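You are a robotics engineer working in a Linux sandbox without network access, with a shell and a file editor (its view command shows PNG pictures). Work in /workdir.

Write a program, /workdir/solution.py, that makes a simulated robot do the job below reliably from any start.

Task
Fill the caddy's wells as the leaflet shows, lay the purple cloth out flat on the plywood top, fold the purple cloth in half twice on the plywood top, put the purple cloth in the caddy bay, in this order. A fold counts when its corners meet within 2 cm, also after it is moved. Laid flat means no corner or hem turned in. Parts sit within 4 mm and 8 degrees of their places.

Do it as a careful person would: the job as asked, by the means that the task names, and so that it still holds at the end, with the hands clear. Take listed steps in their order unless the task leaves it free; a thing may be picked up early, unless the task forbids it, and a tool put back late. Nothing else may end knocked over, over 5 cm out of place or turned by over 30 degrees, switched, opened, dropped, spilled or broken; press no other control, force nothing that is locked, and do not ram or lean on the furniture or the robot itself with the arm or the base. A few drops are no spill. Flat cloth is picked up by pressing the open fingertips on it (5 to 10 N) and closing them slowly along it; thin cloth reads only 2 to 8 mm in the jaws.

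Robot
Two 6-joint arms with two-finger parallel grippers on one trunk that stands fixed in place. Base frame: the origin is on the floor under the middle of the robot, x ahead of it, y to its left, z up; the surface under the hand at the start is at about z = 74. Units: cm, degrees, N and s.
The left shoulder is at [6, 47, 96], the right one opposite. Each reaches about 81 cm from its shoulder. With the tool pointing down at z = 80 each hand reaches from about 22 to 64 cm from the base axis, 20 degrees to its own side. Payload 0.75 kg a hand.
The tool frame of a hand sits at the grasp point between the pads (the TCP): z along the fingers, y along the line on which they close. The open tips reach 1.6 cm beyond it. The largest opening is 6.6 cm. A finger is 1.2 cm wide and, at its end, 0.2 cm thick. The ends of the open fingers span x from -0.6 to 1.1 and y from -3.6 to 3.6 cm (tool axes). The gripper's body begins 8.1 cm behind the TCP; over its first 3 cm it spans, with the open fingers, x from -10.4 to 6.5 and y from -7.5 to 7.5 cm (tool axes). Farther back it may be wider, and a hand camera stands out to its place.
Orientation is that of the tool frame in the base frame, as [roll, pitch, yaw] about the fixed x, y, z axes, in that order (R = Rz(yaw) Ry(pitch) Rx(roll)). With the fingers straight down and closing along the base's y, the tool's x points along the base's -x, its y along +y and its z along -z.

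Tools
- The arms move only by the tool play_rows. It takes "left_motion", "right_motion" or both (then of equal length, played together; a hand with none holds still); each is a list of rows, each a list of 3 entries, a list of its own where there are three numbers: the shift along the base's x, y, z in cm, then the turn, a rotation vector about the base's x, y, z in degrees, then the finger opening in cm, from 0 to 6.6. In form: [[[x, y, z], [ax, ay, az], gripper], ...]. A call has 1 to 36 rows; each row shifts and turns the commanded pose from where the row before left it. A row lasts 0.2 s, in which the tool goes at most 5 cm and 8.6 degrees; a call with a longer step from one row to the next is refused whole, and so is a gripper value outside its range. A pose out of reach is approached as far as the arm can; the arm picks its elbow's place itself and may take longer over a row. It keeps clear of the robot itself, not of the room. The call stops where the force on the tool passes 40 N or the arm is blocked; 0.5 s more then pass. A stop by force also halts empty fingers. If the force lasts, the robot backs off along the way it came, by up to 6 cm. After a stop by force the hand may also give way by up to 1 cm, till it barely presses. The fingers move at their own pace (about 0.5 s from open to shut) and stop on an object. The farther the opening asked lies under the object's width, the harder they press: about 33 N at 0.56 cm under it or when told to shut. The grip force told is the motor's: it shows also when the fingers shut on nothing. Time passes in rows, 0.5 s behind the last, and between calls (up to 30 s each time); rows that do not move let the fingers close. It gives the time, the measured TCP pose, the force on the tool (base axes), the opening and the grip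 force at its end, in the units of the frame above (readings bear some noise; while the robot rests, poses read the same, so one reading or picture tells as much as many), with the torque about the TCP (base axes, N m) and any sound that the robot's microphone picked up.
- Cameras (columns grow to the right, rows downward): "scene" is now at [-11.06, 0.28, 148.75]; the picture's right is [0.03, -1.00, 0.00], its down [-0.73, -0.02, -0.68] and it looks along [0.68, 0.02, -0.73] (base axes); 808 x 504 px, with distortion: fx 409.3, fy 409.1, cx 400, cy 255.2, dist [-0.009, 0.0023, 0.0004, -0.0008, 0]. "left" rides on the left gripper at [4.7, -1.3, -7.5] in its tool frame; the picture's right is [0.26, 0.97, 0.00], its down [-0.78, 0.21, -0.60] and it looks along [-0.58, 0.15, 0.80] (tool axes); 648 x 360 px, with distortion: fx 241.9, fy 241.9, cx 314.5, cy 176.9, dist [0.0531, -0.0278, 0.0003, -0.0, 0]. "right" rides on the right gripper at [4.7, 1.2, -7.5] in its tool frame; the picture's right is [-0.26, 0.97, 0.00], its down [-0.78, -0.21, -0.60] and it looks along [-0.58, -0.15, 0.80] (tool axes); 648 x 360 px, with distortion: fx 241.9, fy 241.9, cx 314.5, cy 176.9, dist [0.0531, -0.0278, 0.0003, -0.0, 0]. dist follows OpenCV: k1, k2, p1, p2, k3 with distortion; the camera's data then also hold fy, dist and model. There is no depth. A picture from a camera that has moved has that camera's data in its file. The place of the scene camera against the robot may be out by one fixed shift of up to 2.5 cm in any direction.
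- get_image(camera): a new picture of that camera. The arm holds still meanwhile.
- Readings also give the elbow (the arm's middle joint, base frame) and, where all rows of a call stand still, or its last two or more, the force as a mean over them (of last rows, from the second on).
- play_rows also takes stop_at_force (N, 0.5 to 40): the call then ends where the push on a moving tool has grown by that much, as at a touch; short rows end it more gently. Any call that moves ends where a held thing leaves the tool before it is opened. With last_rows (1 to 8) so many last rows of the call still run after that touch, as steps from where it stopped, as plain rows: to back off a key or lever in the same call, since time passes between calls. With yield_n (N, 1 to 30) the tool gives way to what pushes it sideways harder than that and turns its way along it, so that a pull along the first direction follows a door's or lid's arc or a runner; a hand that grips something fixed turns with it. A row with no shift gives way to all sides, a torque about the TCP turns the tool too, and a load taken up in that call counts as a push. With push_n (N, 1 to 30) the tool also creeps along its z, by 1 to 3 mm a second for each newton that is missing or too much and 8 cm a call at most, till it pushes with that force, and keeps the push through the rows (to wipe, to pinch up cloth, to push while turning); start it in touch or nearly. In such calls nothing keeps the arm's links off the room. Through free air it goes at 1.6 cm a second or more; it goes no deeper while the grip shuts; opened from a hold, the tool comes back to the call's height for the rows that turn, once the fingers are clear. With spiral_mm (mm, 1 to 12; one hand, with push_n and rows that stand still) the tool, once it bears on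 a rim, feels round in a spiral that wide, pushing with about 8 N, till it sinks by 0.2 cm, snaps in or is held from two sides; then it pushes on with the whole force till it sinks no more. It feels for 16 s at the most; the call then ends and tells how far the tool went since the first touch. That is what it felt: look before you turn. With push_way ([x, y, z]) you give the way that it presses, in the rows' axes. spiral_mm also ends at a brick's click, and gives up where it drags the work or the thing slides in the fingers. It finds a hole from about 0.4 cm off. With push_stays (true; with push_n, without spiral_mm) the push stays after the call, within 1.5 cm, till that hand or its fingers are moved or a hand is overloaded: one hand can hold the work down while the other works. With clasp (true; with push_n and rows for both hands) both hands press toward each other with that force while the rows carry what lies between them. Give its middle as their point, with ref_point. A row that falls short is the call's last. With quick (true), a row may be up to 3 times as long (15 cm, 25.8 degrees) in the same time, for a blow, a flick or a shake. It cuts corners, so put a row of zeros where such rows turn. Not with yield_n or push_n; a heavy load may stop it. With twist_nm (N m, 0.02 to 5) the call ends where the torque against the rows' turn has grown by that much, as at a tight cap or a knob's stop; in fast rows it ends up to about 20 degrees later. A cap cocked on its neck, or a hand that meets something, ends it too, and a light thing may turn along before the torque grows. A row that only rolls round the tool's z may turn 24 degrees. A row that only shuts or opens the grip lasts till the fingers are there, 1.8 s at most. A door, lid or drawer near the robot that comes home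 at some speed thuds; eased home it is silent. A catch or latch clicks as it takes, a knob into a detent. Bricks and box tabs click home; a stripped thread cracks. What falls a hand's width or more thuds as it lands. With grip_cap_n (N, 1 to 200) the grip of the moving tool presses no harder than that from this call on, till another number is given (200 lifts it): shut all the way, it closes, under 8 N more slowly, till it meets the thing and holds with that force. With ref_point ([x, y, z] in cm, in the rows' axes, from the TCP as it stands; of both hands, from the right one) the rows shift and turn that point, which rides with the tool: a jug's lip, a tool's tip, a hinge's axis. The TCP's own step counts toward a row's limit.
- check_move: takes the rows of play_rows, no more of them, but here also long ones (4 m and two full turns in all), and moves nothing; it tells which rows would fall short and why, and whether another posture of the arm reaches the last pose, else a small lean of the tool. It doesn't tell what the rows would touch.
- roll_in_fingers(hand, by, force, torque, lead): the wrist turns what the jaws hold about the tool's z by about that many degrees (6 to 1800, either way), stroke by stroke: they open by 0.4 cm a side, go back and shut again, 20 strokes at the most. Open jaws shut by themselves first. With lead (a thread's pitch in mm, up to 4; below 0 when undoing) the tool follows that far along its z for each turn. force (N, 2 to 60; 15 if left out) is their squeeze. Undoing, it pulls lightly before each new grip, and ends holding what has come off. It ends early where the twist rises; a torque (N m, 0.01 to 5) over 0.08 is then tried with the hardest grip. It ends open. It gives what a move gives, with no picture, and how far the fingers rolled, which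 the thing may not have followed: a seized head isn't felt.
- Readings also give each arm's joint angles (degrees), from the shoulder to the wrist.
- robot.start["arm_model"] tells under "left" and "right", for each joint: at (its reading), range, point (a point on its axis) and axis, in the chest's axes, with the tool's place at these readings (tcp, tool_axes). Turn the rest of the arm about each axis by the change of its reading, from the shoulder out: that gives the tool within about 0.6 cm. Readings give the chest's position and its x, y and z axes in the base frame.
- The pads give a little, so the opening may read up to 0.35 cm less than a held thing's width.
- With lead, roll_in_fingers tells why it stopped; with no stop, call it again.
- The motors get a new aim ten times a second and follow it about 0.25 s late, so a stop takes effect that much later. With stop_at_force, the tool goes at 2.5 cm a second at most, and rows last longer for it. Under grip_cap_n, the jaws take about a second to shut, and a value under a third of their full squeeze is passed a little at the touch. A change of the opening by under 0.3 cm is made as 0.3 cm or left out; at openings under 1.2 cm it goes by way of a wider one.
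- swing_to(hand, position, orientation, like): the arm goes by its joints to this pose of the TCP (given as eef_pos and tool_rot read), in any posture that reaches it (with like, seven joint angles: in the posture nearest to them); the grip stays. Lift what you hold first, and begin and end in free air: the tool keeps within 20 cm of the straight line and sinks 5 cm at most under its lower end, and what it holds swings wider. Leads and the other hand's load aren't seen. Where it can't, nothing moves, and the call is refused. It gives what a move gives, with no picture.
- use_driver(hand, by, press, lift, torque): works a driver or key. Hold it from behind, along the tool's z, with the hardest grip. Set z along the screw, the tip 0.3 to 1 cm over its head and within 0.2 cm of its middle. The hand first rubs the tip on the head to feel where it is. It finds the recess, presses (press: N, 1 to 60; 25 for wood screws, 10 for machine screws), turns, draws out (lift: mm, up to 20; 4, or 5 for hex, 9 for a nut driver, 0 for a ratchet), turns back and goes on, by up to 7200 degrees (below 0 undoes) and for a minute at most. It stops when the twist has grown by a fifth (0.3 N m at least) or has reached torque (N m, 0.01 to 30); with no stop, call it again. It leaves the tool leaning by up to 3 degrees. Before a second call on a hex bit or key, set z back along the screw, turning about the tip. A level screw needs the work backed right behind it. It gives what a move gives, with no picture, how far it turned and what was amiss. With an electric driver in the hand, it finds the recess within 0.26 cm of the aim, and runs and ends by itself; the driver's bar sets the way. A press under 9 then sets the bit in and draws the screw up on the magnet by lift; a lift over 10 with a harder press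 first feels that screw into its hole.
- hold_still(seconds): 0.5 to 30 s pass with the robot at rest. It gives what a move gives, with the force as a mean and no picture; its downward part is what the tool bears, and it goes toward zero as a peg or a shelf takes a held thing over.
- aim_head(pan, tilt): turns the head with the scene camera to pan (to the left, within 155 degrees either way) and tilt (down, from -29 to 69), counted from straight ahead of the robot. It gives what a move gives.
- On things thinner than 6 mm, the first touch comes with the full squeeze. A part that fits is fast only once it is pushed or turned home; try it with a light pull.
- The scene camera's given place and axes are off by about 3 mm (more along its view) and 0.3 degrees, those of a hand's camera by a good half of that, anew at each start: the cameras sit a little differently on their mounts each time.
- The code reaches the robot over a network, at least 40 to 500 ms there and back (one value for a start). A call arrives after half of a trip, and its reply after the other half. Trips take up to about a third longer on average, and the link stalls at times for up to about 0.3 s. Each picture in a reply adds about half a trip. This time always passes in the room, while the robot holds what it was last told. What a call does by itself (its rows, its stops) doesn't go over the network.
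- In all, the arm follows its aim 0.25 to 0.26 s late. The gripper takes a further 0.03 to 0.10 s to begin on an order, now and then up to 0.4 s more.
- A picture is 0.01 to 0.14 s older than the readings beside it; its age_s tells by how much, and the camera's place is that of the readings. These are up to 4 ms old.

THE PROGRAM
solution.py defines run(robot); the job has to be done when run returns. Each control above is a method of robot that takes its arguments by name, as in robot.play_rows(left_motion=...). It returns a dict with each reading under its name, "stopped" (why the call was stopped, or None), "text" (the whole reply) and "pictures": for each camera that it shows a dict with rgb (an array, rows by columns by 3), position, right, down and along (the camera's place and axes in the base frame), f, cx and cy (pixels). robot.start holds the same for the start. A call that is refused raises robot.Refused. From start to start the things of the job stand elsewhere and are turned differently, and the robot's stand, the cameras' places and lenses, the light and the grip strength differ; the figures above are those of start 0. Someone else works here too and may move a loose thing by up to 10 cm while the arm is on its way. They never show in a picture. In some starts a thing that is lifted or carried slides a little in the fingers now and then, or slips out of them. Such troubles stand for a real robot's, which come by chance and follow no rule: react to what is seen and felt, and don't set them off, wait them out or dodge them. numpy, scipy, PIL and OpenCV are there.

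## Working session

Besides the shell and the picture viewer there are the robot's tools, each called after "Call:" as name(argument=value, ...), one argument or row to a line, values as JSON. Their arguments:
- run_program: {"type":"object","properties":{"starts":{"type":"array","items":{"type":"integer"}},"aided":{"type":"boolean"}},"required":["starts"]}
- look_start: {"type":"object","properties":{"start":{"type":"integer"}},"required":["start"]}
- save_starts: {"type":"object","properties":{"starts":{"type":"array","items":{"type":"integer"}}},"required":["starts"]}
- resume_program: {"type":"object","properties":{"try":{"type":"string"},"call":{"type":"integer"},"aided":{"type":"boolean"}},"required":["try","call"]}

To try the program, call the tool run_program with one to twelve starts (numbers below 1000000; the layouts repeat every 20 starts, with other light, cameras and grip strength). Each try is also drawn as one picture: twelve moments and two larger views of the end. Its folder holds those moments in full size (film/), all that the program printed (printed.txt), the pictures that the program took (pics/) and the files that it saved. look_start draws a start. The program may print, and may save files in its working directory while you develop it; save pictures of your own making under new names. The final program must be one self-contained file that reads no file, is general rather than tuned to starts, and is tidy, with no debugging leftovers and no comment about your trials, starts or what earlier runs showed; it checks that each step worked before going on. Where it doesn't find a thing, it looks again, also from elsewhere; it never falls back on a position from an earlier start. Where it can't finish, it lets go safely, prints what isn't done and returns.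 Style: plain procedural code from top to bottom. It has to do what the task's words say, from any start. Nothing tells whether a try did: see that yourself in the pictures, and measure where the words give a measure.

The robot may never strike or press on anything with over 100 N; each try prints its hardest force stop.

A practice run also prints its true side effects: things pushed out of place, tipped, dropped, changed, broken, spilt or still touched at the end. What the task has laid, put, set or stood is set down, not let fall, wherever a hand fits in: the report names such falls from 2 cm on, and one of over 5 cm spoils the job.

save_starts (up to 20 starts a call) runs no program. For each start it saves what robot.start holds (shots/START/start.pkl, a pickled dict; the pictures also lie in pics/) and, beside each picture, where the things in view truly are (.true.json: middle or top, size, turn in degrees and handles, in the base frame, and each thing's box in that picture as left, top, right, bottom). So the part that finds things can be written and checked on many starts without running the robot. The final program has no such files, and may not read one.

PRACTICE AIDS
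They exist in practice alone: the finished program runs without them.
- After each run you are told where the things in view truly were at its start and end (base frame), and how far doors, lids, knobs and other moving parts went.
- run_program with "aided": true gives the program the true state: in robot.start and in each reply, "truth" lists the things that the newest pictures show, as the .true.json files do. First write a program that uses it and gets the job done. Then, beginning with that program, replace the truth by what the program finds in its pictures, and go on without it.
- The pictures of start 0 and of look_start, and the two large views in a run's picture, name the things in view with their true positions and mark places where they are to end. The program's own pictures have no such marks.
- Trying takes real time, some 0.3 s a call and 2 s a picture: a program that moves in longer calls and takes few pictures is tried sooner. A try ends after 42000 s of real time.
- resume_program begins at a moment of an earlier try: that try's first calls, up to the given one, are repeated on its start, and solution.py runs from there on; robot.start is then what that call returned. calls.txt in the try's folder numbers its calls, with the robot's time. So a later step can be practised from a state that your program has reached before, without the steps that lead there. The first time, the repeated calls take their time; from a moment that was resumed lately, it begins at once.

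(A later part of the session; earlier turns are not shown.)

```bash
cd /workdir && cat jobat.py dev0.py && cat tmp/res.py | cut -c1-300 | head -20 && cat exp_g2.py | head -40 && cat src/camera.py | sed -n 1,80p
```

```text
# jobat.py run:recindex ... -> tmp/res.py with the job as it was after that record; prints the call number to resume from
import sys,os,pickle,base64,numpy as np,traceback
from runlib import *
class Stop(BaseException): pass
def job_at(d,n):
    R=recs('/workdir/runs/'+d,False);G={}
    exec(compile(open('/workdir/runs/%s/solution.py'%d).read(),'s.py','exec'),G)
    def give(r):
        for p in r['reply']['pictures'].values():
            if 'file' in p: getrgb(p)
        return r['reply']
    class Rb:
        class Refused(Exception): pass
        k=0
        def __getattr__(s,name):
            def call(**a):
                s.k+=1
                if s.k>n: raise Stop()
                assert R[s.k]['name']==name,(s.k,name,R[s.k]['name'])
                return give(R[s.k])
            return call
    rb=Rb();rb.start=give(R[0]);here=os.getcwd();os.chdir('/tmp')
    if os.path.exists('log.txt'): os.remove('log.txt')
    found={}
    def tracer(frame,event,arg):
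        if event=='return' and frame.f_code.co_name in('new_job','resumed'): found['job']=arg
    sys.setprofile(tracer)
    try: G['run'](rb)
    except Stop: pass
    finally: sys.setprofile(None);os.chdir(here)
    job=found['job'];truth=job.pop('robot').truth
    calls=len(open('/workdir/runs/%s/calls.txt'%d).read().strip().split('\n'))
    return job,truth,calls-(len(R)-1)+n
if __name__=='__main__':
    out={}
    for a in sys.argv[1:]:
        d,n=a.split(':');job,truth,call=job_at(d,int(n))
        out[tuple(truth['caddy bay']['top'][:2])]=job;print(d,'resume at call',call,truth['purple cloth'])
    open('tmp/res.py','w').write('''
import base64 as _b64
_JOBS = %r


def resumed(robot):
    jobs = _pickle.loads(_b64.b64decode(_JOBS))
    bay = np.array(robot.truth['caddy bay']['top'][:2])
    job = jobs[min(jobs, key=lambda k: np.linalg.norm(bay - k))]
    job['robot'] = robot
    return job
'''%base64.b64encode(pickle.dumps(out)).decode())
import time,types,sys,lib0,pickle
from runlib import *
for _f in open('/workdir/src/ORDER').read().split(): exec(compile(open(f'/workdir/src/{_f}.py').read(),_f+'.py','exec'))
np.set_printoptions(precision=2,suppress=True,linewidth=200)
def note(*a): pass
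def grid(ims,cols,f='tmp/a.png'):
    H=max(i.shape[0] for i in ims);W=max(i.shape[1] for i in ims)
    ims=[np.pad(i,((0,H-i.shape[0]),(0,W-i.shape[1]),(0,0))) for i in ims]
    while len(ims)%cols: ims.append(ims[0]*0)
    cv2.imwrite(f,np.vstack([np.hstack(ims[k:k+cols]) for k in range(0,len(ims),cols)])[:,:,::-1])
def cloth_tile(cam,t,label,size=260,half=24,shift=0):
    o=outline_of(cam,74.3)
    if o is None: return np.zeros((size,size,3),np.uint8)
    c=(o.max(0)+o.min(0))/2;cell=2*half/size
    im=top_view(cam,cam['rgb'],(c[0]-half,c[0]+half-cell/2),(c[1]-half,c[1]+half-cell/2),74.3,cell)[0][::-1,::-1].copy()
    im=np.clip(im*(150/max(np.percentile(im.mean(2),80),1)),0,255).astype(np.uint8)
    px=lambda p:tuple(int(round(v)) for v in (size-1-(p[1]-c[1]+half)/cell,size-1-(p[0]-c[0]+half)/cell))
    for p in o[::4]: cv2.circle(im,px(p),0,(255,255,255),-1)
    for k in tips_of(o):
        cv2.line(im,px(k['xy']),px(k['xy']+direction(k['inward'])*2),(255,0,0),1);cv2.putText(im,'%d'%k['angle'],px(k['xy']-direction(k['inward'])*2+[-.5,1.5]),0,.33,(0,0,0),1)
    if t:
        for j,p in enumerate(np.array(t['own_corners'])+shift): cv2.circle(im,px(p),3,(0,255,0),1)
    cv2.putText(im,'%s %.2f/%s'%(label,area_of(o)/784,t['lies_open'] if t else ''),(3,12),0,.42,(255,255,0),1)
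    return im
def cloth_of(r):
    t=[t for t in r['reply'].get('truth',[]) if t['name']=='purple cloth'];return t[0] if t else None
def square_tile(cam,t,label,size=260,half=26):
    o=outline_of(cam,74.3)
    im=cloth_tile(cam,t,label,size,half)
    if o is None: return im
    c=(o.max(0)+o.min(0))/2;cell=2*half/size
    px=lambda p:tuple(int(round(v)) for v in (size-1-(p[1]-c[1]+half)/cell,size-1-(p[0]-c[0]+half)/cell))
    m,yaw,sc=fit_square(o)
    cv2.polylines(im,[np.array([px(p) for p in box_corners(m,yaw,(28,28))])],True,(0,255,255),1)
    G=gaps_of(o,m,yaw)
    cv2.putText(im,'%.0f %s'%(sc,[round(g['depth'],1) for g in G[:4]]),(3,size-5),0,.42,(0,0,0),1)
    return im

import base64 as _b64
_JOBS = 'gASVVCsAAAAAAAB9lEdAQUzMzMzMzUfAJAAAAAAAAIaUfZQojAV0YWJsZZRHQFKAAAAAAACMBWxpZ2h0lH2UKIwFc2NlbmWUjBZudW1weS5fY29yZS5tdWx0aWFycmF5lIwMX3JlY29uc3RydWN0lJOUjAVudW1weZSMB25kYXJyYXmUk5RLAIWUQwFilIeUUpQoSwFLAoWUaAqMBWR0eXBllJOUjAJmNJSJiIeUUpQoSwOMATyUTk5OSv////9K/////0sAdJRiiUMI2LwiOvIAuTyUdJRiR0B


def resumed(robot):
    jobs = _pickle.loads(_b64.b64decode(_JOBS))
    bay = np.array(robot.truth['caddy bay']['top'][:2])
    job = jobs[min(jobs, key=lambda k: np.linalg.norm(bay - k))]
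    job['robot'] = robot
    return job


def run(robot):
    global bay_middle
    robot = _Spy(robot)
    job = resumed(robot)
    job['v'] = dict(across2=1.0, bias2=0.0, across3=-2.0, open3=4.5, swing_test=True)
    box = folded_box(look_at_cloth(job))
    note('FOLD1', box); _gaps(job, 'fold1')
    box = fold_again(job, box)
    if box is None: return
    box = box_from_above(job, box)[0]
    note('FOLD2', box); _gaps(job, 'fold2')
    real = bay_middle
    bay_middle = lambda job: real(job) + [0, 22.5]
    held = put_in_bay(job, box)
    box = box_from_above(job, (bay_middle(job), 0.0, box[2]), -90)[0]
    note('REHEARSED', held, box, bay_middle(job)); _gaps(job, 'rehearsed')
    bay_middle = real
    held = scoop_into_bay(job, box)
    box = box_from_above(job, (bay_middle(job), 0.0, box[2]), -90)[0]
    note('BAY', held, box, bay_middle(job)); _gaps(job, 'bay')
    park(job, 'left')


# ----------------------------------------------------------------- cameras

def camera_of(picture):
    """The picture with its camera's place and axes as arrays."""
    axes = np.array([picture["right"], picture["down"], picture["along"]], float)
    u, _, vt = np.linalg.svd(axes)
    return {"rgb": picture["rgb"], "pos": np.array(picture["position"], float), "axes": u @ vt,
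            "f": np.array([picture["f"], picture.get("fy", picture["f"])], float),
            "centre": np.array([picture["cx"], picture["cy"]], float),
            "dist": np.array(picture.get("dist", np.zeros(5)), float)}


def distort(cam, x, y):
    k1, k2, p1, p2, k3 = cam["dist"]
    r2 = np.minimum(x * x + y * y, 2.6)
    gain = 1 + r2 * (k1 + r2 * (k2 + r2 * k3))
    return (x * gain + 2 * p1 * x * y + p2 * (r2 + 2 * x * x),
            y * gain + p1 * (r2 + 2 * y * y) + 2 * p2 * x * y)


def project(cam, points):
    local = (np.asarray(points, float) - cam["pos"]) @ cam["axes"].T
    depth = np.maximum(local[..., 2], 0.3)
    return np.stack(distort(cam, local[..., 0] / depth, local[..., 1] / depth), -1) * cam["f"] + cam["centre"]


def rays(cam, pixels):
    seen = (np.asarray(pixels, float) - cam["centre"]) / cam["f"]
    x, y = seen[..., 0], seen[..., 1]
    for _ in range(8):
        dx, dy = distort(cam, x, y)
        x, y = x + seen[..., 0] - dx, y + seen[..., 1] - dy
    return np.stack([x, y, np.ones_like(x)], -1) @ cam["axes"]


def on_plane(cam, pixels, z):
    """Where the pixels' rays meet the level plane at height z."""
    way = rays(cam, pixels)
    return cam["pos"] + way * ((z - cam["pos"][2]) / np.minimum(way[..., 2], -1e-3))[..., None]


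def sample(image, pixels):
    pixels = np.asarray(pixels, np.float32)
    flat = pixels.reshape(-1, 2)
    padded = np.zeros((-(-len(flat) // 1024) * 1024, 2), np.float32)
    padded[:len(flat)] = flat
    values = cv2.remap(image, padded.reshape(-1, 1024, 2), None, cv2.INTER_LINEAR, borderMode=cv2.BORDER_REPLICATE)
    return values.reshape((-1,) + image.shape[2:])[:len(flat)].reshape(pixels.shape[:-1] + image.shape[2:])


def in_picture(cam, pixels, margin=2):
    rows, cols = cam["rgb"].shape[:2]
    u, v = pixels[..., 0], pixels[..., 1]
    return (u >= margin) & (u <= cols - 1 - margin) & (v >= margin) & (v <= rows - 1 - margin)


def moved(cam, change):
    """The camera shifted (cm) and turned about its own place (degrees)."""
    return dict(cam, pos=cam["pos"] + change[:3], axes=cam["axes"] @ rot_vec(change[3:]).T)


FINGER_SHAPES = ([(0.0, -0.2, 1.75), (1.3, -0.2, 1.75), (0.0, 0.3, 1.75), (1.3, 0.3, 1.75), (2.5, 0.2, -4.0),
                  (2.5, 2.2, -4.0), (-0.5, -0.1, -4.0), (-0.5, 2.2, -4.0)],
                 [(2.5, 0.2, -3.9), (2.5, 2.6, -3.9), (-0.5, -0.1, -3.9), (-0.5, 2.6, -3.9), (3.1, 0.2, -4.9),
                  (3.1, 2.8, -4.9), (2.9, 0.2, -6.3), (2.9, 2.8, -6.3), (-1.5, -0.1, -7.5), (-1.5, 2.8, -7.5)])


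def blot(mask, cam, corners, grow=0):
    """Mark in mask what the convex body with these corners covers."""
    corners = np.asarray(corners, float)
    depth = (corners - cam["pos"]) @ cam["axes"][2]
    if depth.max() < 0.3:
        return
    hull = cv2.convexHull(np.clip(project(cam, corners), -3000, 3000).round().astype(np.int32))
    cv2.fillConvexPoly(mask, hull, 1)
    if grow:
        cv2.polylines(mask, [hull], True, 1, 2 * grow)
```

```bash
cd /workdir && cat src/ORDER && wc -l src/*.py && cat mk.sh && cat exp_k4.py && ls runs | tail -20
```

```text
base camera colours caddy items room partsee motion calib grasp fill clothsee touch flatten fold packet
   189 src/base.py
   159 src/caddy.py
    76 src/calib.py
   139 src/camera.py
   125 src/clothsee.py
    47 src/colours.py
   130 src/dev.py
   349 src/fill.py
   282 src/flatten.py
   111 src/fold.py
   102 src/grasp.py
   119 src/items.py
   283 src/motion.py
   190 src/packet.py
   189 src/partsee.py
   152 src/room.py
   148 src/touch.py
  2790 total
#!/bin/sh
# mk.sh exp.py : dev build
cd /workdir
cat $(for m in $(cat src/ORDER); do echo src/$m.py; done) src/dev.py "$@" > solution.py && python3 -m py_compile solution.py && wc -l solution.py


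DEV_LIMIT = 520
BASE = dict(force1=16, bias1=0.15, inset1=1.1, even=0.9, spread=0, drop=3.3, across2=1.0, bias2=0.0, across3=-2.0)
VARIANTS = [dict(),
            dict(force1=20, spread=4.6, drop=4.3),
            dict(force1=20, inset1=1.6, across3=-1.5),
            dict(spread=4.6, inset1=1.6, drop=4.3, across3=-1.5)]


def run(robot):
    robot = _Spy(robot)
    job = new_job(robot)
    layout = _layout(job)
    job['v'] = BASE | VARIANTS[[0, 1, 2, 4, 6, 7, 8, 10, 12, 15, 16, 17, 3, 5, 9, 11, 13, 14, 18, 19].index(layout) % 4]
    note('LAYOUT', layout, job['v'])
    move_together(job, {h: [(PARK[h], tool_rot(0))] for h in HANDS}, step=4.8, turn=8)
    find_caddy(job)
    if robot.truth: _shift(job)
    calibrate(job, 'right')
    park(job, 'right')
    calibrate(job, 'left')
    job['seated'] = set(PARTS)
    goal = folding_place(job)
    note('GOAL', goal, bay_middle(job))
    flat = lay_flat(job, goal)
    note('FLAT', flat)
    if flat is None: return
    _gaps(job, 'flat')
    held = fold_once(job, *flat)
    box = folded_box(look_at_cloth(job))
    note('FOLD1', held, box); _gaps(job, 'fold1')
    if not held or abs(box[2][0] - 15) > 4: return
    close_outline(job, 'left', box[0] + [2, 0], 30, tool_rot(0)); note('STRIP')
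    box = fold_again(job, box)
    if box is None: return
    box = box_from_above(job, box)[0]
    note('FOLD2', box); _gaps(job, 'fold2')
    held = put_in_bay(job, box)
    box = box_from_above(job, (bay_middle(job), 0.0, box[2]), -90)[0]
    note('BAY', held, box, bay_middle(job)); _gaps(job, 'bay')
    park(job, 'left')
026_start2
026_start3
026_start5
026_start7
026_start9
027_start18
028_start18
029_start18
030_start0
030_start1
030_start10
030_start12
030_start15
030_start16
030_start17
030_start2
030_start4
030_start6
030_start7
030_start8
```

```bash
cd /workdir && cat src/base.py src/motion.py
```

```text
import functools
import math

import cv2
import numpy as np
from scipy import ndimage
from scipy.optimize import least_squares
from scipy.spatial.transform import Rotation

# ---------------------------------------------------------------- geometry

TOOL_DOWN = np.diag([-1.0, 1.0, -1.0])
MIRROR = np.diag([1.0, -1.0, 1.0])
UP = np.array([0.0, 0.0, 1.0])


def rot_x(deg):
    c, s = math.cos(math.radians(deg)), math.sin(math.radians(deg))
    return np.array([[1, 0, 0], [0, c, -s], [0, s, c]])


def rot_y(deg):
    c, s = math.cos(math.radians(deg)), math.sin(math.radians(deg))
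    return np.array([[c, 0, s], [0, 1, 0], [-s, 0, c]])


def rot_z(deg):
    c, s = math.cos(math.radians(deg)), math.sin(math.radians(deg))
    return np.array([[c, -s, 0], [s, c, 0], [0, 0, 1]])


def rot_vec(deg):
    """Rotation matrix of a rotation vector given in degrees."""
    return cv2.Rodrigues(np.radians(np.asarray(deg, float)))[0]


def vec_rot(matrix):
    """Rotation vector, in degrees, of a rotation matrix."""
    return Rotation.from_matrix(matrix).as_rotvec(degrees=True)


def tool_rot(azimuth, tilt=0.0):
    """Tool orientation: fingers down, leaning by tilt toward azimuth, closing across it."""
    return rot_z(azimuth) @ rot_y(-tilt) @ TOOL_DOWN


def wrap(deg, period=360.0):
    return (deg + period / 2) % period - period / 2


def heading(vector):
    return math.degrees(math.atan2(vector[1], vector[0]))


def direction(deg):
    return np.array([math.cos(math.radians(deg)), math.sin(math.radians(deg))])


def unit(vector):
    vector = np.asarray(vector, float)
    return vector / max(np.linalg.norm(vector), 1e-9)


def at_height(xy, z):
    return np.array([xy[0], xy[1], z], float)


def turned(points, deg):
    return np.asarray(points, float) @ rot_z(deg)[:2, :2].T


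def box_corners(middle, yaw, size):
    return middle + turned(np.array([[1, 1], [-1, 1], [-1, -1], [1, -1]]) * np.asarray(size) / 2, yaw)


def lattice(*ranges):
    """All combinations of the given coordinates, one point to a row."""
    return np.stack(np.meshgrid(*ranges, indexing="ij"), -1).reshape(-1, len(ranges)).astype(float)


def box_distance(points, low, high):
    """Signed distance from points to the box between two corners."""
    gaps = np.maximum(np.subtract(low, points), np.subtract(points, high))
    return np.linalg.norm(np.maximum(gaps, 0), axis=-1) + np.minimum(gaps.max(-1), 0)


# -------------------------------------------------------------- kinematics

SHOULDER = {"left": np.array([6.0, 47.0, 96.0]), "right": np.array([6.0, -47.0, 96.0])}
UPPER_ARM, FOREARM, HAND_LENGTH, ELBOW_OFFSET = 30.594, 30.0, 20.0, 11.31
JOINT_LOW = np.array([-100.0, -70.0, 33.0, -115.0, 14.0, -168.0])
JOINT_HIGH = np.array([100.0, 66.0, 165.0, 115.0, 120.0, 168.0])
TOOL_IN_WRIST = np.array([[0.0, 0.0, 1.0], [0.0, 1.0, 0.0], [-1.0, 0.0, 0.0]])


def arm_points(hand, q):
    """Elbow, wrist, TCP and tool orientation for the six joint angles."""
    waist = rot_z(q[0])
    elbow = waist @ rot_y(q[1] + ELBOW_OFFSET)[:, 2] * UPPER_ARM
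    forearm = waist @ rot_y(q[1] + q[2] - 90)
    wrist = elbow + forearm[:, 0] * FOREARM
    rot = forearm @ rot_x(q[3]) @ rot_y(q[4]) @ rot_x(q[5]) @ TOOL_IN_WRIST
    points = np.array([elbow, wrist, wrist + rot[:, 2] * HAND_LENGTH])
    if hand == "left":
        points, rot = points @ MIRROR, MIRROR @ rot @ MIRROR
    return points + SHOULDER[hand], rot


def forward(hand, q):
    points, rot = arm_points(hand, q)
    return points[2], rot


def inverse(hand, pos, rot):
    """Joint angles of the elbow-up, wrist-bent-down posture; out of reach, the arm comes out straight."""
    wrist = pos - rot[:, 2] * HAND_LENGTH - SHOULDER[hand]
    if hand == "left":
        wrist, rot = MIRROR @ wrist, MIRROR @ rot @ MIRROR
    reach = math.sqrt(wrist @ wrist)
    waist = heading(wrist)
    rise = math.degrees(math.asin(wrist[2] / reach))
    reach = min(max(reach, 2.0), UPPER_ARM + FOREARM - 1e-6)
    at_shoulder = math.degrees(math.acos((UPPER_ARM ** 2 + reach ** 2 - FOREARM ** 2) / (2 * UPPER_ARM * reach)))
    at_wrist = math.degrees(math.acos((FOREARM ** 2 + reach ** 2 - UPPER_ARM ** 2) / (2 * FOREARM * reach)))
    shoulder = 90 - rise - at_shoulder - ELBOW_OFFSET
    dip = at_wrist - rise
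    m = (rot_z(waist) @ rot_y(dip)).T @ rot @ TOOL_IN_WRIST.T
    return np.array([waist, shoulder, dip + 90 - shoulder,
                     math.degrees(math.atan2(m[1, 0], -m[2, 0])),
                     math.degrees(math.acos(min(1.0, max(-1.0, m[0, 0])))),
                     math.degrees(math.atan2(m[0, 1], m[0, 2]))])


def reading(reply, hand):
    """TCP position and orientation as the motors read them."""
    rot = Rotation.from_euler("xyz", reply[hand + "_tool_rot"], degrees=True).as_matrix()
    return np.array(reply[hand + "_eef_pos"], float), rot


def joint_margin(q):
    """Degrees left to the nearest bound of the joints' comfortable range."""
    return float(min(np.min(q - JOINT_LOW), np.min(JOINT_HIGH - q)))


# An arm's errors: six joint zeros, shift and lean of its foot, three link lengths, shift and turn of its camera.
ERROR_SPREAD = np.array([0.9, 0.5, 0.5, 2.5, 2.5, 2.5, 1.5, 1.5, 0.5, 0.35, 0.35,
                         0.15, 0.15, 0.12, 0.1, 0.1, 0.1, 0.15, 0.15, 0.15])


def true_pose(hand, errors, q):
    """Where the tool truly is when the motors read the joint angles q."""
    (elbow, wrist, tcp), rot = arm_points(hand, q + errors[:6])
    foot = SHOULDER[hand]
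    tcp = tcp + errors[11] * (elbow - foot) / UPPER_ARM + errors[12] * (wrist - elbow) / FOREARM + errors[13] * rot[:, 2]
    lean = rot_x(errors[9]) @ rot_y(errors[10])
    return foot + lean @ (tcp - foot) + errors[6:9], lean @ rot


def joints_for(hand, errors, pos, rot):
    """The joint readings at which the tool truly has this pose."""
    lean = rot_x(errors[9]) @ rot_y(errors[10])
    rot = lean.T @ rot
    pos = SHOULDER[hand] + lean.T @ (pos - errors[6:9] - SHOULDER[hand]) - errors[13] * rot[:, 2]
    (elbow, wrist, _), _ = arm_points(hand, inverse(hand, pos, rot))
    pos = pos - errors[11] * (elbow - SHOULDER[hand]) / UPPER_ARM - errors[12] * (wrist - elbow) / FOREARM
    return inverse(hand, pos, rot) - errors[:6]


def true_camera(hand, errors, q, mount):
    """True place and axes of the hand's camera."""
    pos, rot = true_pose(hand, errors, q)
    return pos + rot @ (mount[0] + errors[14:17]), mount[1] @ (rot @ rot_vec(errors[17:20])).T


def fit_errors(hand, errors, mount, sightings):
    """The arm's errors that best explain where its camera was found to be."""
    def misses(values):
        parts = [values / ERROR_SPREAD]
        for q, pos, axes, weight in sightings:
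            cam_pos, cam_axes = true_camera(hand, values, q, mount)
            turn = np.degrees(cv2.Rodrigues(cam_axes.T @ axes)[0].ravel())
            parts.append(weight @ np.r_[cam_pos - pos, turn])
        return np.concatenate(parts)

    for _ in range(3):
        now = misses(errors)
        slopes = np.stack([(misses(errors + 1e-4 * e) - now) / 1e-4 for e in np.eye(len(errors))], 1)
        errors = errors - np.linalg.lstsq(slopes, now, rcond=None)[0]
    return errors, np.linalg.norm(misses(errors)[len(errors):].reshape(-1, 6), axis=1)


# ------------------------------------------------------------------ moving

HANDS = ("left", "right")
PARK = {"left": np.array([28.0, 58.0, 106.0]), "right": np.array([28.0, -62.0, 106.0])}
FULL_OPEN, LONGEST_REACH = 6.6, 59.6
TIP = np.array([0.65, 0.0, 1.55])


def take_readings(job, reply):
    for hand in HANDS:
        pos, rot = reading(reply, hand)
        job[hand].update(read=(pos, rot), q=inverse(hand, pos, rot), opening=reply[hand + "_opening"],
                         force=np.array(reply[hand + "_contact_force"], float))
    job["time"] = reply["t"]


def new_job(robot):
    job = {"robot": robot, "table": 74.0, "light": {}, "loose": {}, "seated": set(), "leaflet": None}
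    for hand in HANDS:
        pos, rot = reading(robot.start, hand)
        cam = camera_of(robot.start["pictures"][hand])
        job[hand] = {"grip": FULL_OPEN, "errors": np.zeros(len(ERROR_SPREAD)), "sightings": [],
                     "mount": (rot.T @ (cam["pos"] - pos), cam["axes"] @ rot)}
    take_readings(job, robot.start)
    for hand in HANDS:
        forget_command(job, hand)
    return job


def tool_pose(job, hand):
    return true_pose(hand, job[hand]["errors"], job[hand]["q"])


def aimed_pose(job, hand):
    return true_pose(hand, job[hand]["errors"], inverse(hand, *job[hand]["aim"]))


def joints_at(job, hand, pos, rot):
    return joints_for(hand, job[hand]["errors"], np.asarray(pos, float), rot)


def joint_lead(q, slack):
    """How far beyond q the joints must be told to go, against their load and their friction; slack is the way each last turned."""
    dip, roll, bend = np.radians([q[1] + q[2] - 90, q[3], q[4]])
    on_elbow = 1.2 * np.cos(dip) + 0.23 * (np.cos(dip) * np.cos(bend) - np.sin(dip) * np.sin(bend) * np.cos(roll))
    on_shoulder = 0.68 * math.sin(math.radians(q[1] + ELBOW_OFFSET)) + on_elbow / 3
    return slack * [0.12, 0.12 + 0.72 * abs(on_shoulder), 0.32, 0.1, 0.15, 0.15] - [0, 1.3 * on_shoulder, 0.39 * on_elbow, 0, 0, 0]


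def forget_command(job, hand):
    """Take the arm to be told to stay where it is, as it is after a stop."""
    arm, slack = job[hand], np.array([0.0, 1, 1, 0, 0, 0])
    arm.update(aim=arm["read"], slack=slack, lead=joint_lead(arm["q"], slack))


def led_rows(arm, hand, rows, moving):
    """The rows to send so that the arm follows the given ones, each with the arm's state after it.

    A move gets one more row in front, which takes up the joints' friction."""
    aims = [arm["aim"]]
    for shift, turn, _ in rows:
        aims.append((aims[-1][0] + shift, rot_vec(turn) @ aims[-1][1]))
    joints = np.array([inverse(hand, *aim) for aim in aims])
    steps = [(k + 1, joints[k + 1] - joints[k], row[2]) for k, row in enumerate(rows)]
    slack, lead = arm["slack"], arm["lead"]
    command = forward(hand, joints[0] + lead)
    sent = []
    for k, turning, grip in [(0, *steps[0][1:])] * moving + steps:
        slack = np.clip(slack + turning / 0.05, -1, 1)
        lacking = (joint_lead(joints[k], slack) - lead) * moving
        for share in (1.0, 0.6, 0.3, 0.0):
            pos, rot = forward(hand, joints[k] + lead + share * lacking)
            shift, turn = pos - command[0], vec_rot(rot @ command[1].T)
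            excess = max(np.linalg.norm(shift) / 4.97, np.linalg.norm(turn) / 8.55, 1.0)
            if excess == 1.0:
                break
        lead, command = lead + share * lacking, (pos, rot)
        sent.append(([(shift / excess).round(4).tolist(), (turn / excess).round(4).tolist(), float(grip)],
                     {"aim": aims[k], "slack": slack, "lead": lead, "grip": grip}))
    return sent


def play_together(job, motions, **options):
    """Play rows on one or both hands and keep track of where they are aimed. Gives why it stopped early, or None."""
    moving = any(np.any(shift) or np.any(turn) for rows in motions.values() for shift, turn, _ in rows)
    sent = {hand: led_rows(job[hand], hand, rows, moving) for hand, rows in motions.items()}
    for first in range(0, len(next(iter(sent.values()))), 36):
        chunks = {hand: steps[first:first + 36] for hand, steps in sent.items()}
        reply = job["robot"].play_rows(**options, **{hand + "_motion": [row for row, _ in steps] for hand, steps in chunks.items()})
        take_readings(job, reply)
        job["text"] = reply["text"]  # DEV
        stopped = reply["stopped"] or ("out of reach" if "out of reach" in reply["text"] else None)
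        for hand, steps in chunks.items():
            arm = job[hand]
            arm.update(steps[-1][1])
            if "push_n" in options:
                arm["aim"] = (at_height(arm["aim"][0], arm["read"][0][2]), arm["aim"][1])
            if stopped or np.linalg.norm(arm["aim"][0] - arm["read"][0]) > 6.0:
                if not stopped: note("ASTRAY", hand, arm["aim"][0], arm["read"][0])  # DEV
                forget_command(job, hand)
        if stopped:
            note("STOPPED", list(motions), stopped[:90], [(tool_pose(job, h)[0].round(1), job[h]["force"]) for h in motions])
            return stopped
    return None


def play(job, hand, rows, **options):
    return play_together(job, {hand: rows}, **options)


def still_rows(grip, count):
    return [(np.zeros(3), np.zeros(3), grip)] * count


def leg_poses(hand, start_q, goal_q, count):
    """Poses along a straight line of the TCP, the tool turning as the joints would, kept within the arm's reach."""
    start, goal = forward(hand, start_q)[0], forward(hand, goal_q)[0]
    poses = []
    for share in np.arange(1, count + 1) / count:
        rot = forward(hand, start_q + (goal_q - start_q) * share)[1]
        pos = start + (goal - start) * share
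        wrist = pos - rot[:, 2] * HAND_LENGTH - SHOULDER[hand]
        poses.append((pos - unit(wrist) * max(0.0, np.linalg.norm(wrist) - LONGEST_REACH), rot))
    return poses


def leg_rows(hand, aim, goal_q, count, grip):
    poses = [aim] + leg_poses(hand, inverse(hand, *aim), goal_q, count)
    return [(b[0] - a[0], vec_rot(b[1] @ a[1].T), grip) for a, b in zip(poses, poses[1:])], poses[-1]


def move_together(job, paths, grips=None, step=4.0, turn=7.5, rest=0, **options):
    """Take one or both tools through lists of true poses, leg by leg, with at most step cm and turn degrees a row."""
    grips = {hand: job[hand]["grip"] for hand in paths} | (grips or {})
    aims = {hand: job[hand]["aim"] for hand in paths}
    motions = {hand: [] for hand in paths}
    for goals in zip(*paths.values()):
        joints = {hand: joints_at(job, hand, *goal) for hand, goal in zip(paths, goals)}
        count = 1
        while True:
            legs = {hand: leg_rows(hand, aims[hand], joints[hand], count, grips[hand]) for hand in paths}
            excess = max(max(np.linalg.norm(shift) / step, np.linalg.norm(swing) / turn)
                         for rows, _ in legs.values() for shift, swing, _ in rows)
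            if excess <= 1.0 or count > 200:
                break
            count = max(count + 1, int(count * excess))
        for hand, (rows, aim) in legs.items():
            motions[hand] += rows
            aims[hand] = aim
    return play_together(job, {hand: rows + still_rows(grips[hand], rest) for hand, rows in motions.items()}, **options)


def move(job, hand, poses, grip=None, **options):
    return move_together(job, {hand: poses}, None if grip is None else {hand: grip}, **options)


def set_grip(job, hand, grip, rows=2, **options):
    return play(job, hand, still_rows(grip, rows), **options)


def resync(job, hands, gain=1.0):
    """Count further moves from where the resting hands have got to, which takes out their lag."""
    for hand in hands:
        (pos, rot), (read_pos, read_rot) = job[hand]["aim"], job[hand]["read"]
        job[hand]["aim"] = (pos + gain * (read_pos - pos), rot_vec(gain * vec_rot(read_rot @ rot.T)) @ rot)


def arrive(job, poses, tolerance, tries=3, **options):
    """Bring the hands to these poses, correcting until they are within tolerance of them in the level."""
    for _ in range(tries):
        stopped = move_together(job, {hand: [pose] for hand, pose in poses.items()}, rest=2, **options)
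        miss = max(np.linalg.norm((tool_pose(job, hand)[0] - pose[0])[:2]) for hand, pose in poses.items())
        note("arrive", [(tool_pose(job, hand)[0] - pose[0]).round(2).tolist() for hand, pose in poses.items()])
        resync(job, poses, 0.8)
        if miss < tolerance or stopped:
            break
    return miss


def raised(pose, height):
    return pose[0] + height * UP, pose[1]


def backed(pose, distance):
    return pose[0] - distance * pose[1][:, 2], pose[1]


def run_up(job, hand, pose, onward):
    """A pose short of this one, from which every joint arrives turning the way that it will go on."""
    q = joints_at(job, hand, *pose)
    way = joints_at(job, hand, *onward) - q
    return true_pose(hand, job[hand]["errors"], q - np.where(way > -0.05, 1, -1) * np.maximum(np.abs(way), 0.4))


def withdraw(job, hand, poses, step=2.5):
    """Take the hand out into free air, and make sure that it has got there."""
    move(job, hand, poses, step=step, rest=2)
    short = np.linalg.norm(aimed_pose(job, hand)[0] - tool_pose(job, hand)[0])
    note("withdrawn", tool_pose(job, hand)[0] - aimed_pose(job, hand)[0])
    resync(job, [hand])
    if short > 0.6:
        move(job, hand, poses[-1:], rest=1)


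def joint_path(job, hand, start, goal):
    """Poses from start to goal along which every joint turns evenly."""
    first, last = joints_at(job, hand, *start), joints_at(job, hand, *goal)
    probes = [forward(hand, first + (last - first) * share) for share in np.linspace(0, 1, 9)]
    count = max(max(np.linalg.norm(b[0] - a[0]) / 4.2, np.linalg.norm(vec_rot(b[1] @ a[1].T)) / 7.6)
                for a, b in zip(probes, probes[1:])) * 8
    shares = np.linspace(0, 1, int(count) + 2)[1:]
    return [true_pose(hand, job[hand]["errors"], first + (last - first) * share) for share in shares]


def path_clearance(job, poses, points, without=None):
    placed = np.array([pos + points @ rot.T for pos, rot in poses])
    return np.minimum(clearance(job, placed, without), ground_clearance(job, placed)).min(1)


def path_margin(job, poses, points, without):
    """By how much a path keeps its distance from things: 2 cm, or less near its ends if they lie nearer."""
    poses = poses[:1] + [pose for a, b in zip(poses, poses[1:]) for pose in (((a[0] + b[0]) / 2, a[1]), b)]
    room = path_clearance(job, poses, points, without)
    places = np.array([pos for pos, _ in poses])
    wanted = [room[end] + 0.15 * np.linalg.norm(places - places[end], axis=1) for end in (0, -1)]
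    return np.min(room + 0.15 - np.minimum(np.minimum(*wanted), 2.0))


def cross_to(job, hand, goal, grip=None, load=None, rest=0):
    """Take the hand to goal through free air, round or over what is in the way; load is a held part and its pose."""
    points = hand_points(job[hand]["opening"] if load else FULL_OPEN)
    if load:
        points = np.vstack([points] + [load[1] + piece_corners(piece) @ load[2].T for piece in PARTS[load[0]]])
    start = aimed_pose(job, hand)
    halfway = true_pose(hand, job[hand]["errors"], (joints_at(job, hand, *start) + joints_at(job, hand, *goal)) / 2)
    best = (-np.inf,)
    for back, up, ends in ((0, 0, 0), (0, 2, 0), (0, 3, 2), (5, 3, 0), (4, 8, 4), (10, 4, 0), (10, 10, 7), (16, 8, 3)):
        middle = (np.maximum(halfway[0] + [-back, 0, up], [24, -np.inf, 0]), halfway[1])
        stops = [start] + [raised(start, ends)] * (ends > 0) + [middle] * (up > 0) + [raised(goal, ends)] * (ends > 0) + [goal]
        poses = [pose for a, b in zip(stops, stops[1:]) for pose in joint_path(job, hand, a, b)]
        margin = path_margin(job, [start] + poses, points, load and load[0]) - 0.01 * (back + up + ends)
        best = max(best, (margin, poses), key=lambda choice: choice[0])
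        if margin > -0.05:
            break
    if up: note("cross", hand, back, up, best[0])  # DEV
    return move(job, hand, best[1], grip, step=4.8, turn=8.3, rest=rest)


def park(job, hand):
    pose = aimed_pose(job, hand)
    if pose[0][2] < job["table"] + 12:
        move(job, hand, [backed(pose, 3), raised(backed(pose, 6), job["table"] + 8 - pose[0][2])])
    cross_to(job, hand, (PARK[hand], tool_rot(0)))


def hand_look(job, hand):
    """A new picture from the hand's camera, placed by what is known of the arm's errors."""
    arm = job[hand]
    cam = camera_of(job["robot"].get_image(camera=hand)["pictures"][hand])
    rot = cam["axes"].T @ arm["mount"][1]
    pos = cam["pos"] - rot @ arm["mount"][0]
    arm.update(read=(pos, rot), q=inverse(hand, pos, rot))
    cam.update(hidden=finger_mask(cam, pos, rot, arm["opening"]), q=arm["q"], hand=hand, light=job["light"].get(hand))
    return placed_camera(job, cam)


def placed_camera(job, cam):
    arm = job[cam["hand"]]
    pos, axes = true_camera(cam["hand"], arm["errors"], cam["q"], arm["mount"])
    return dict(cam, pos=pos, axes=axes)


def scene_look(job):
    cam = camera_of(job["robot"].get_image(camera="scene")["pictures"]["scene"])
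    return dict(moved(cam, job["scene_error"]), light=job["light"].get("scene"))


def viewing_pose(job, hand, target, distance, rot):
    """The tool pose at which the hand's camera sees target clear of the fingers."""
    eye = job[hand]["mount"][0]
    return np.asarray(target, float) - rot @ (unit([-0.3, -0.08 * eye[1], 0.95]) * distance + eye), rot
```

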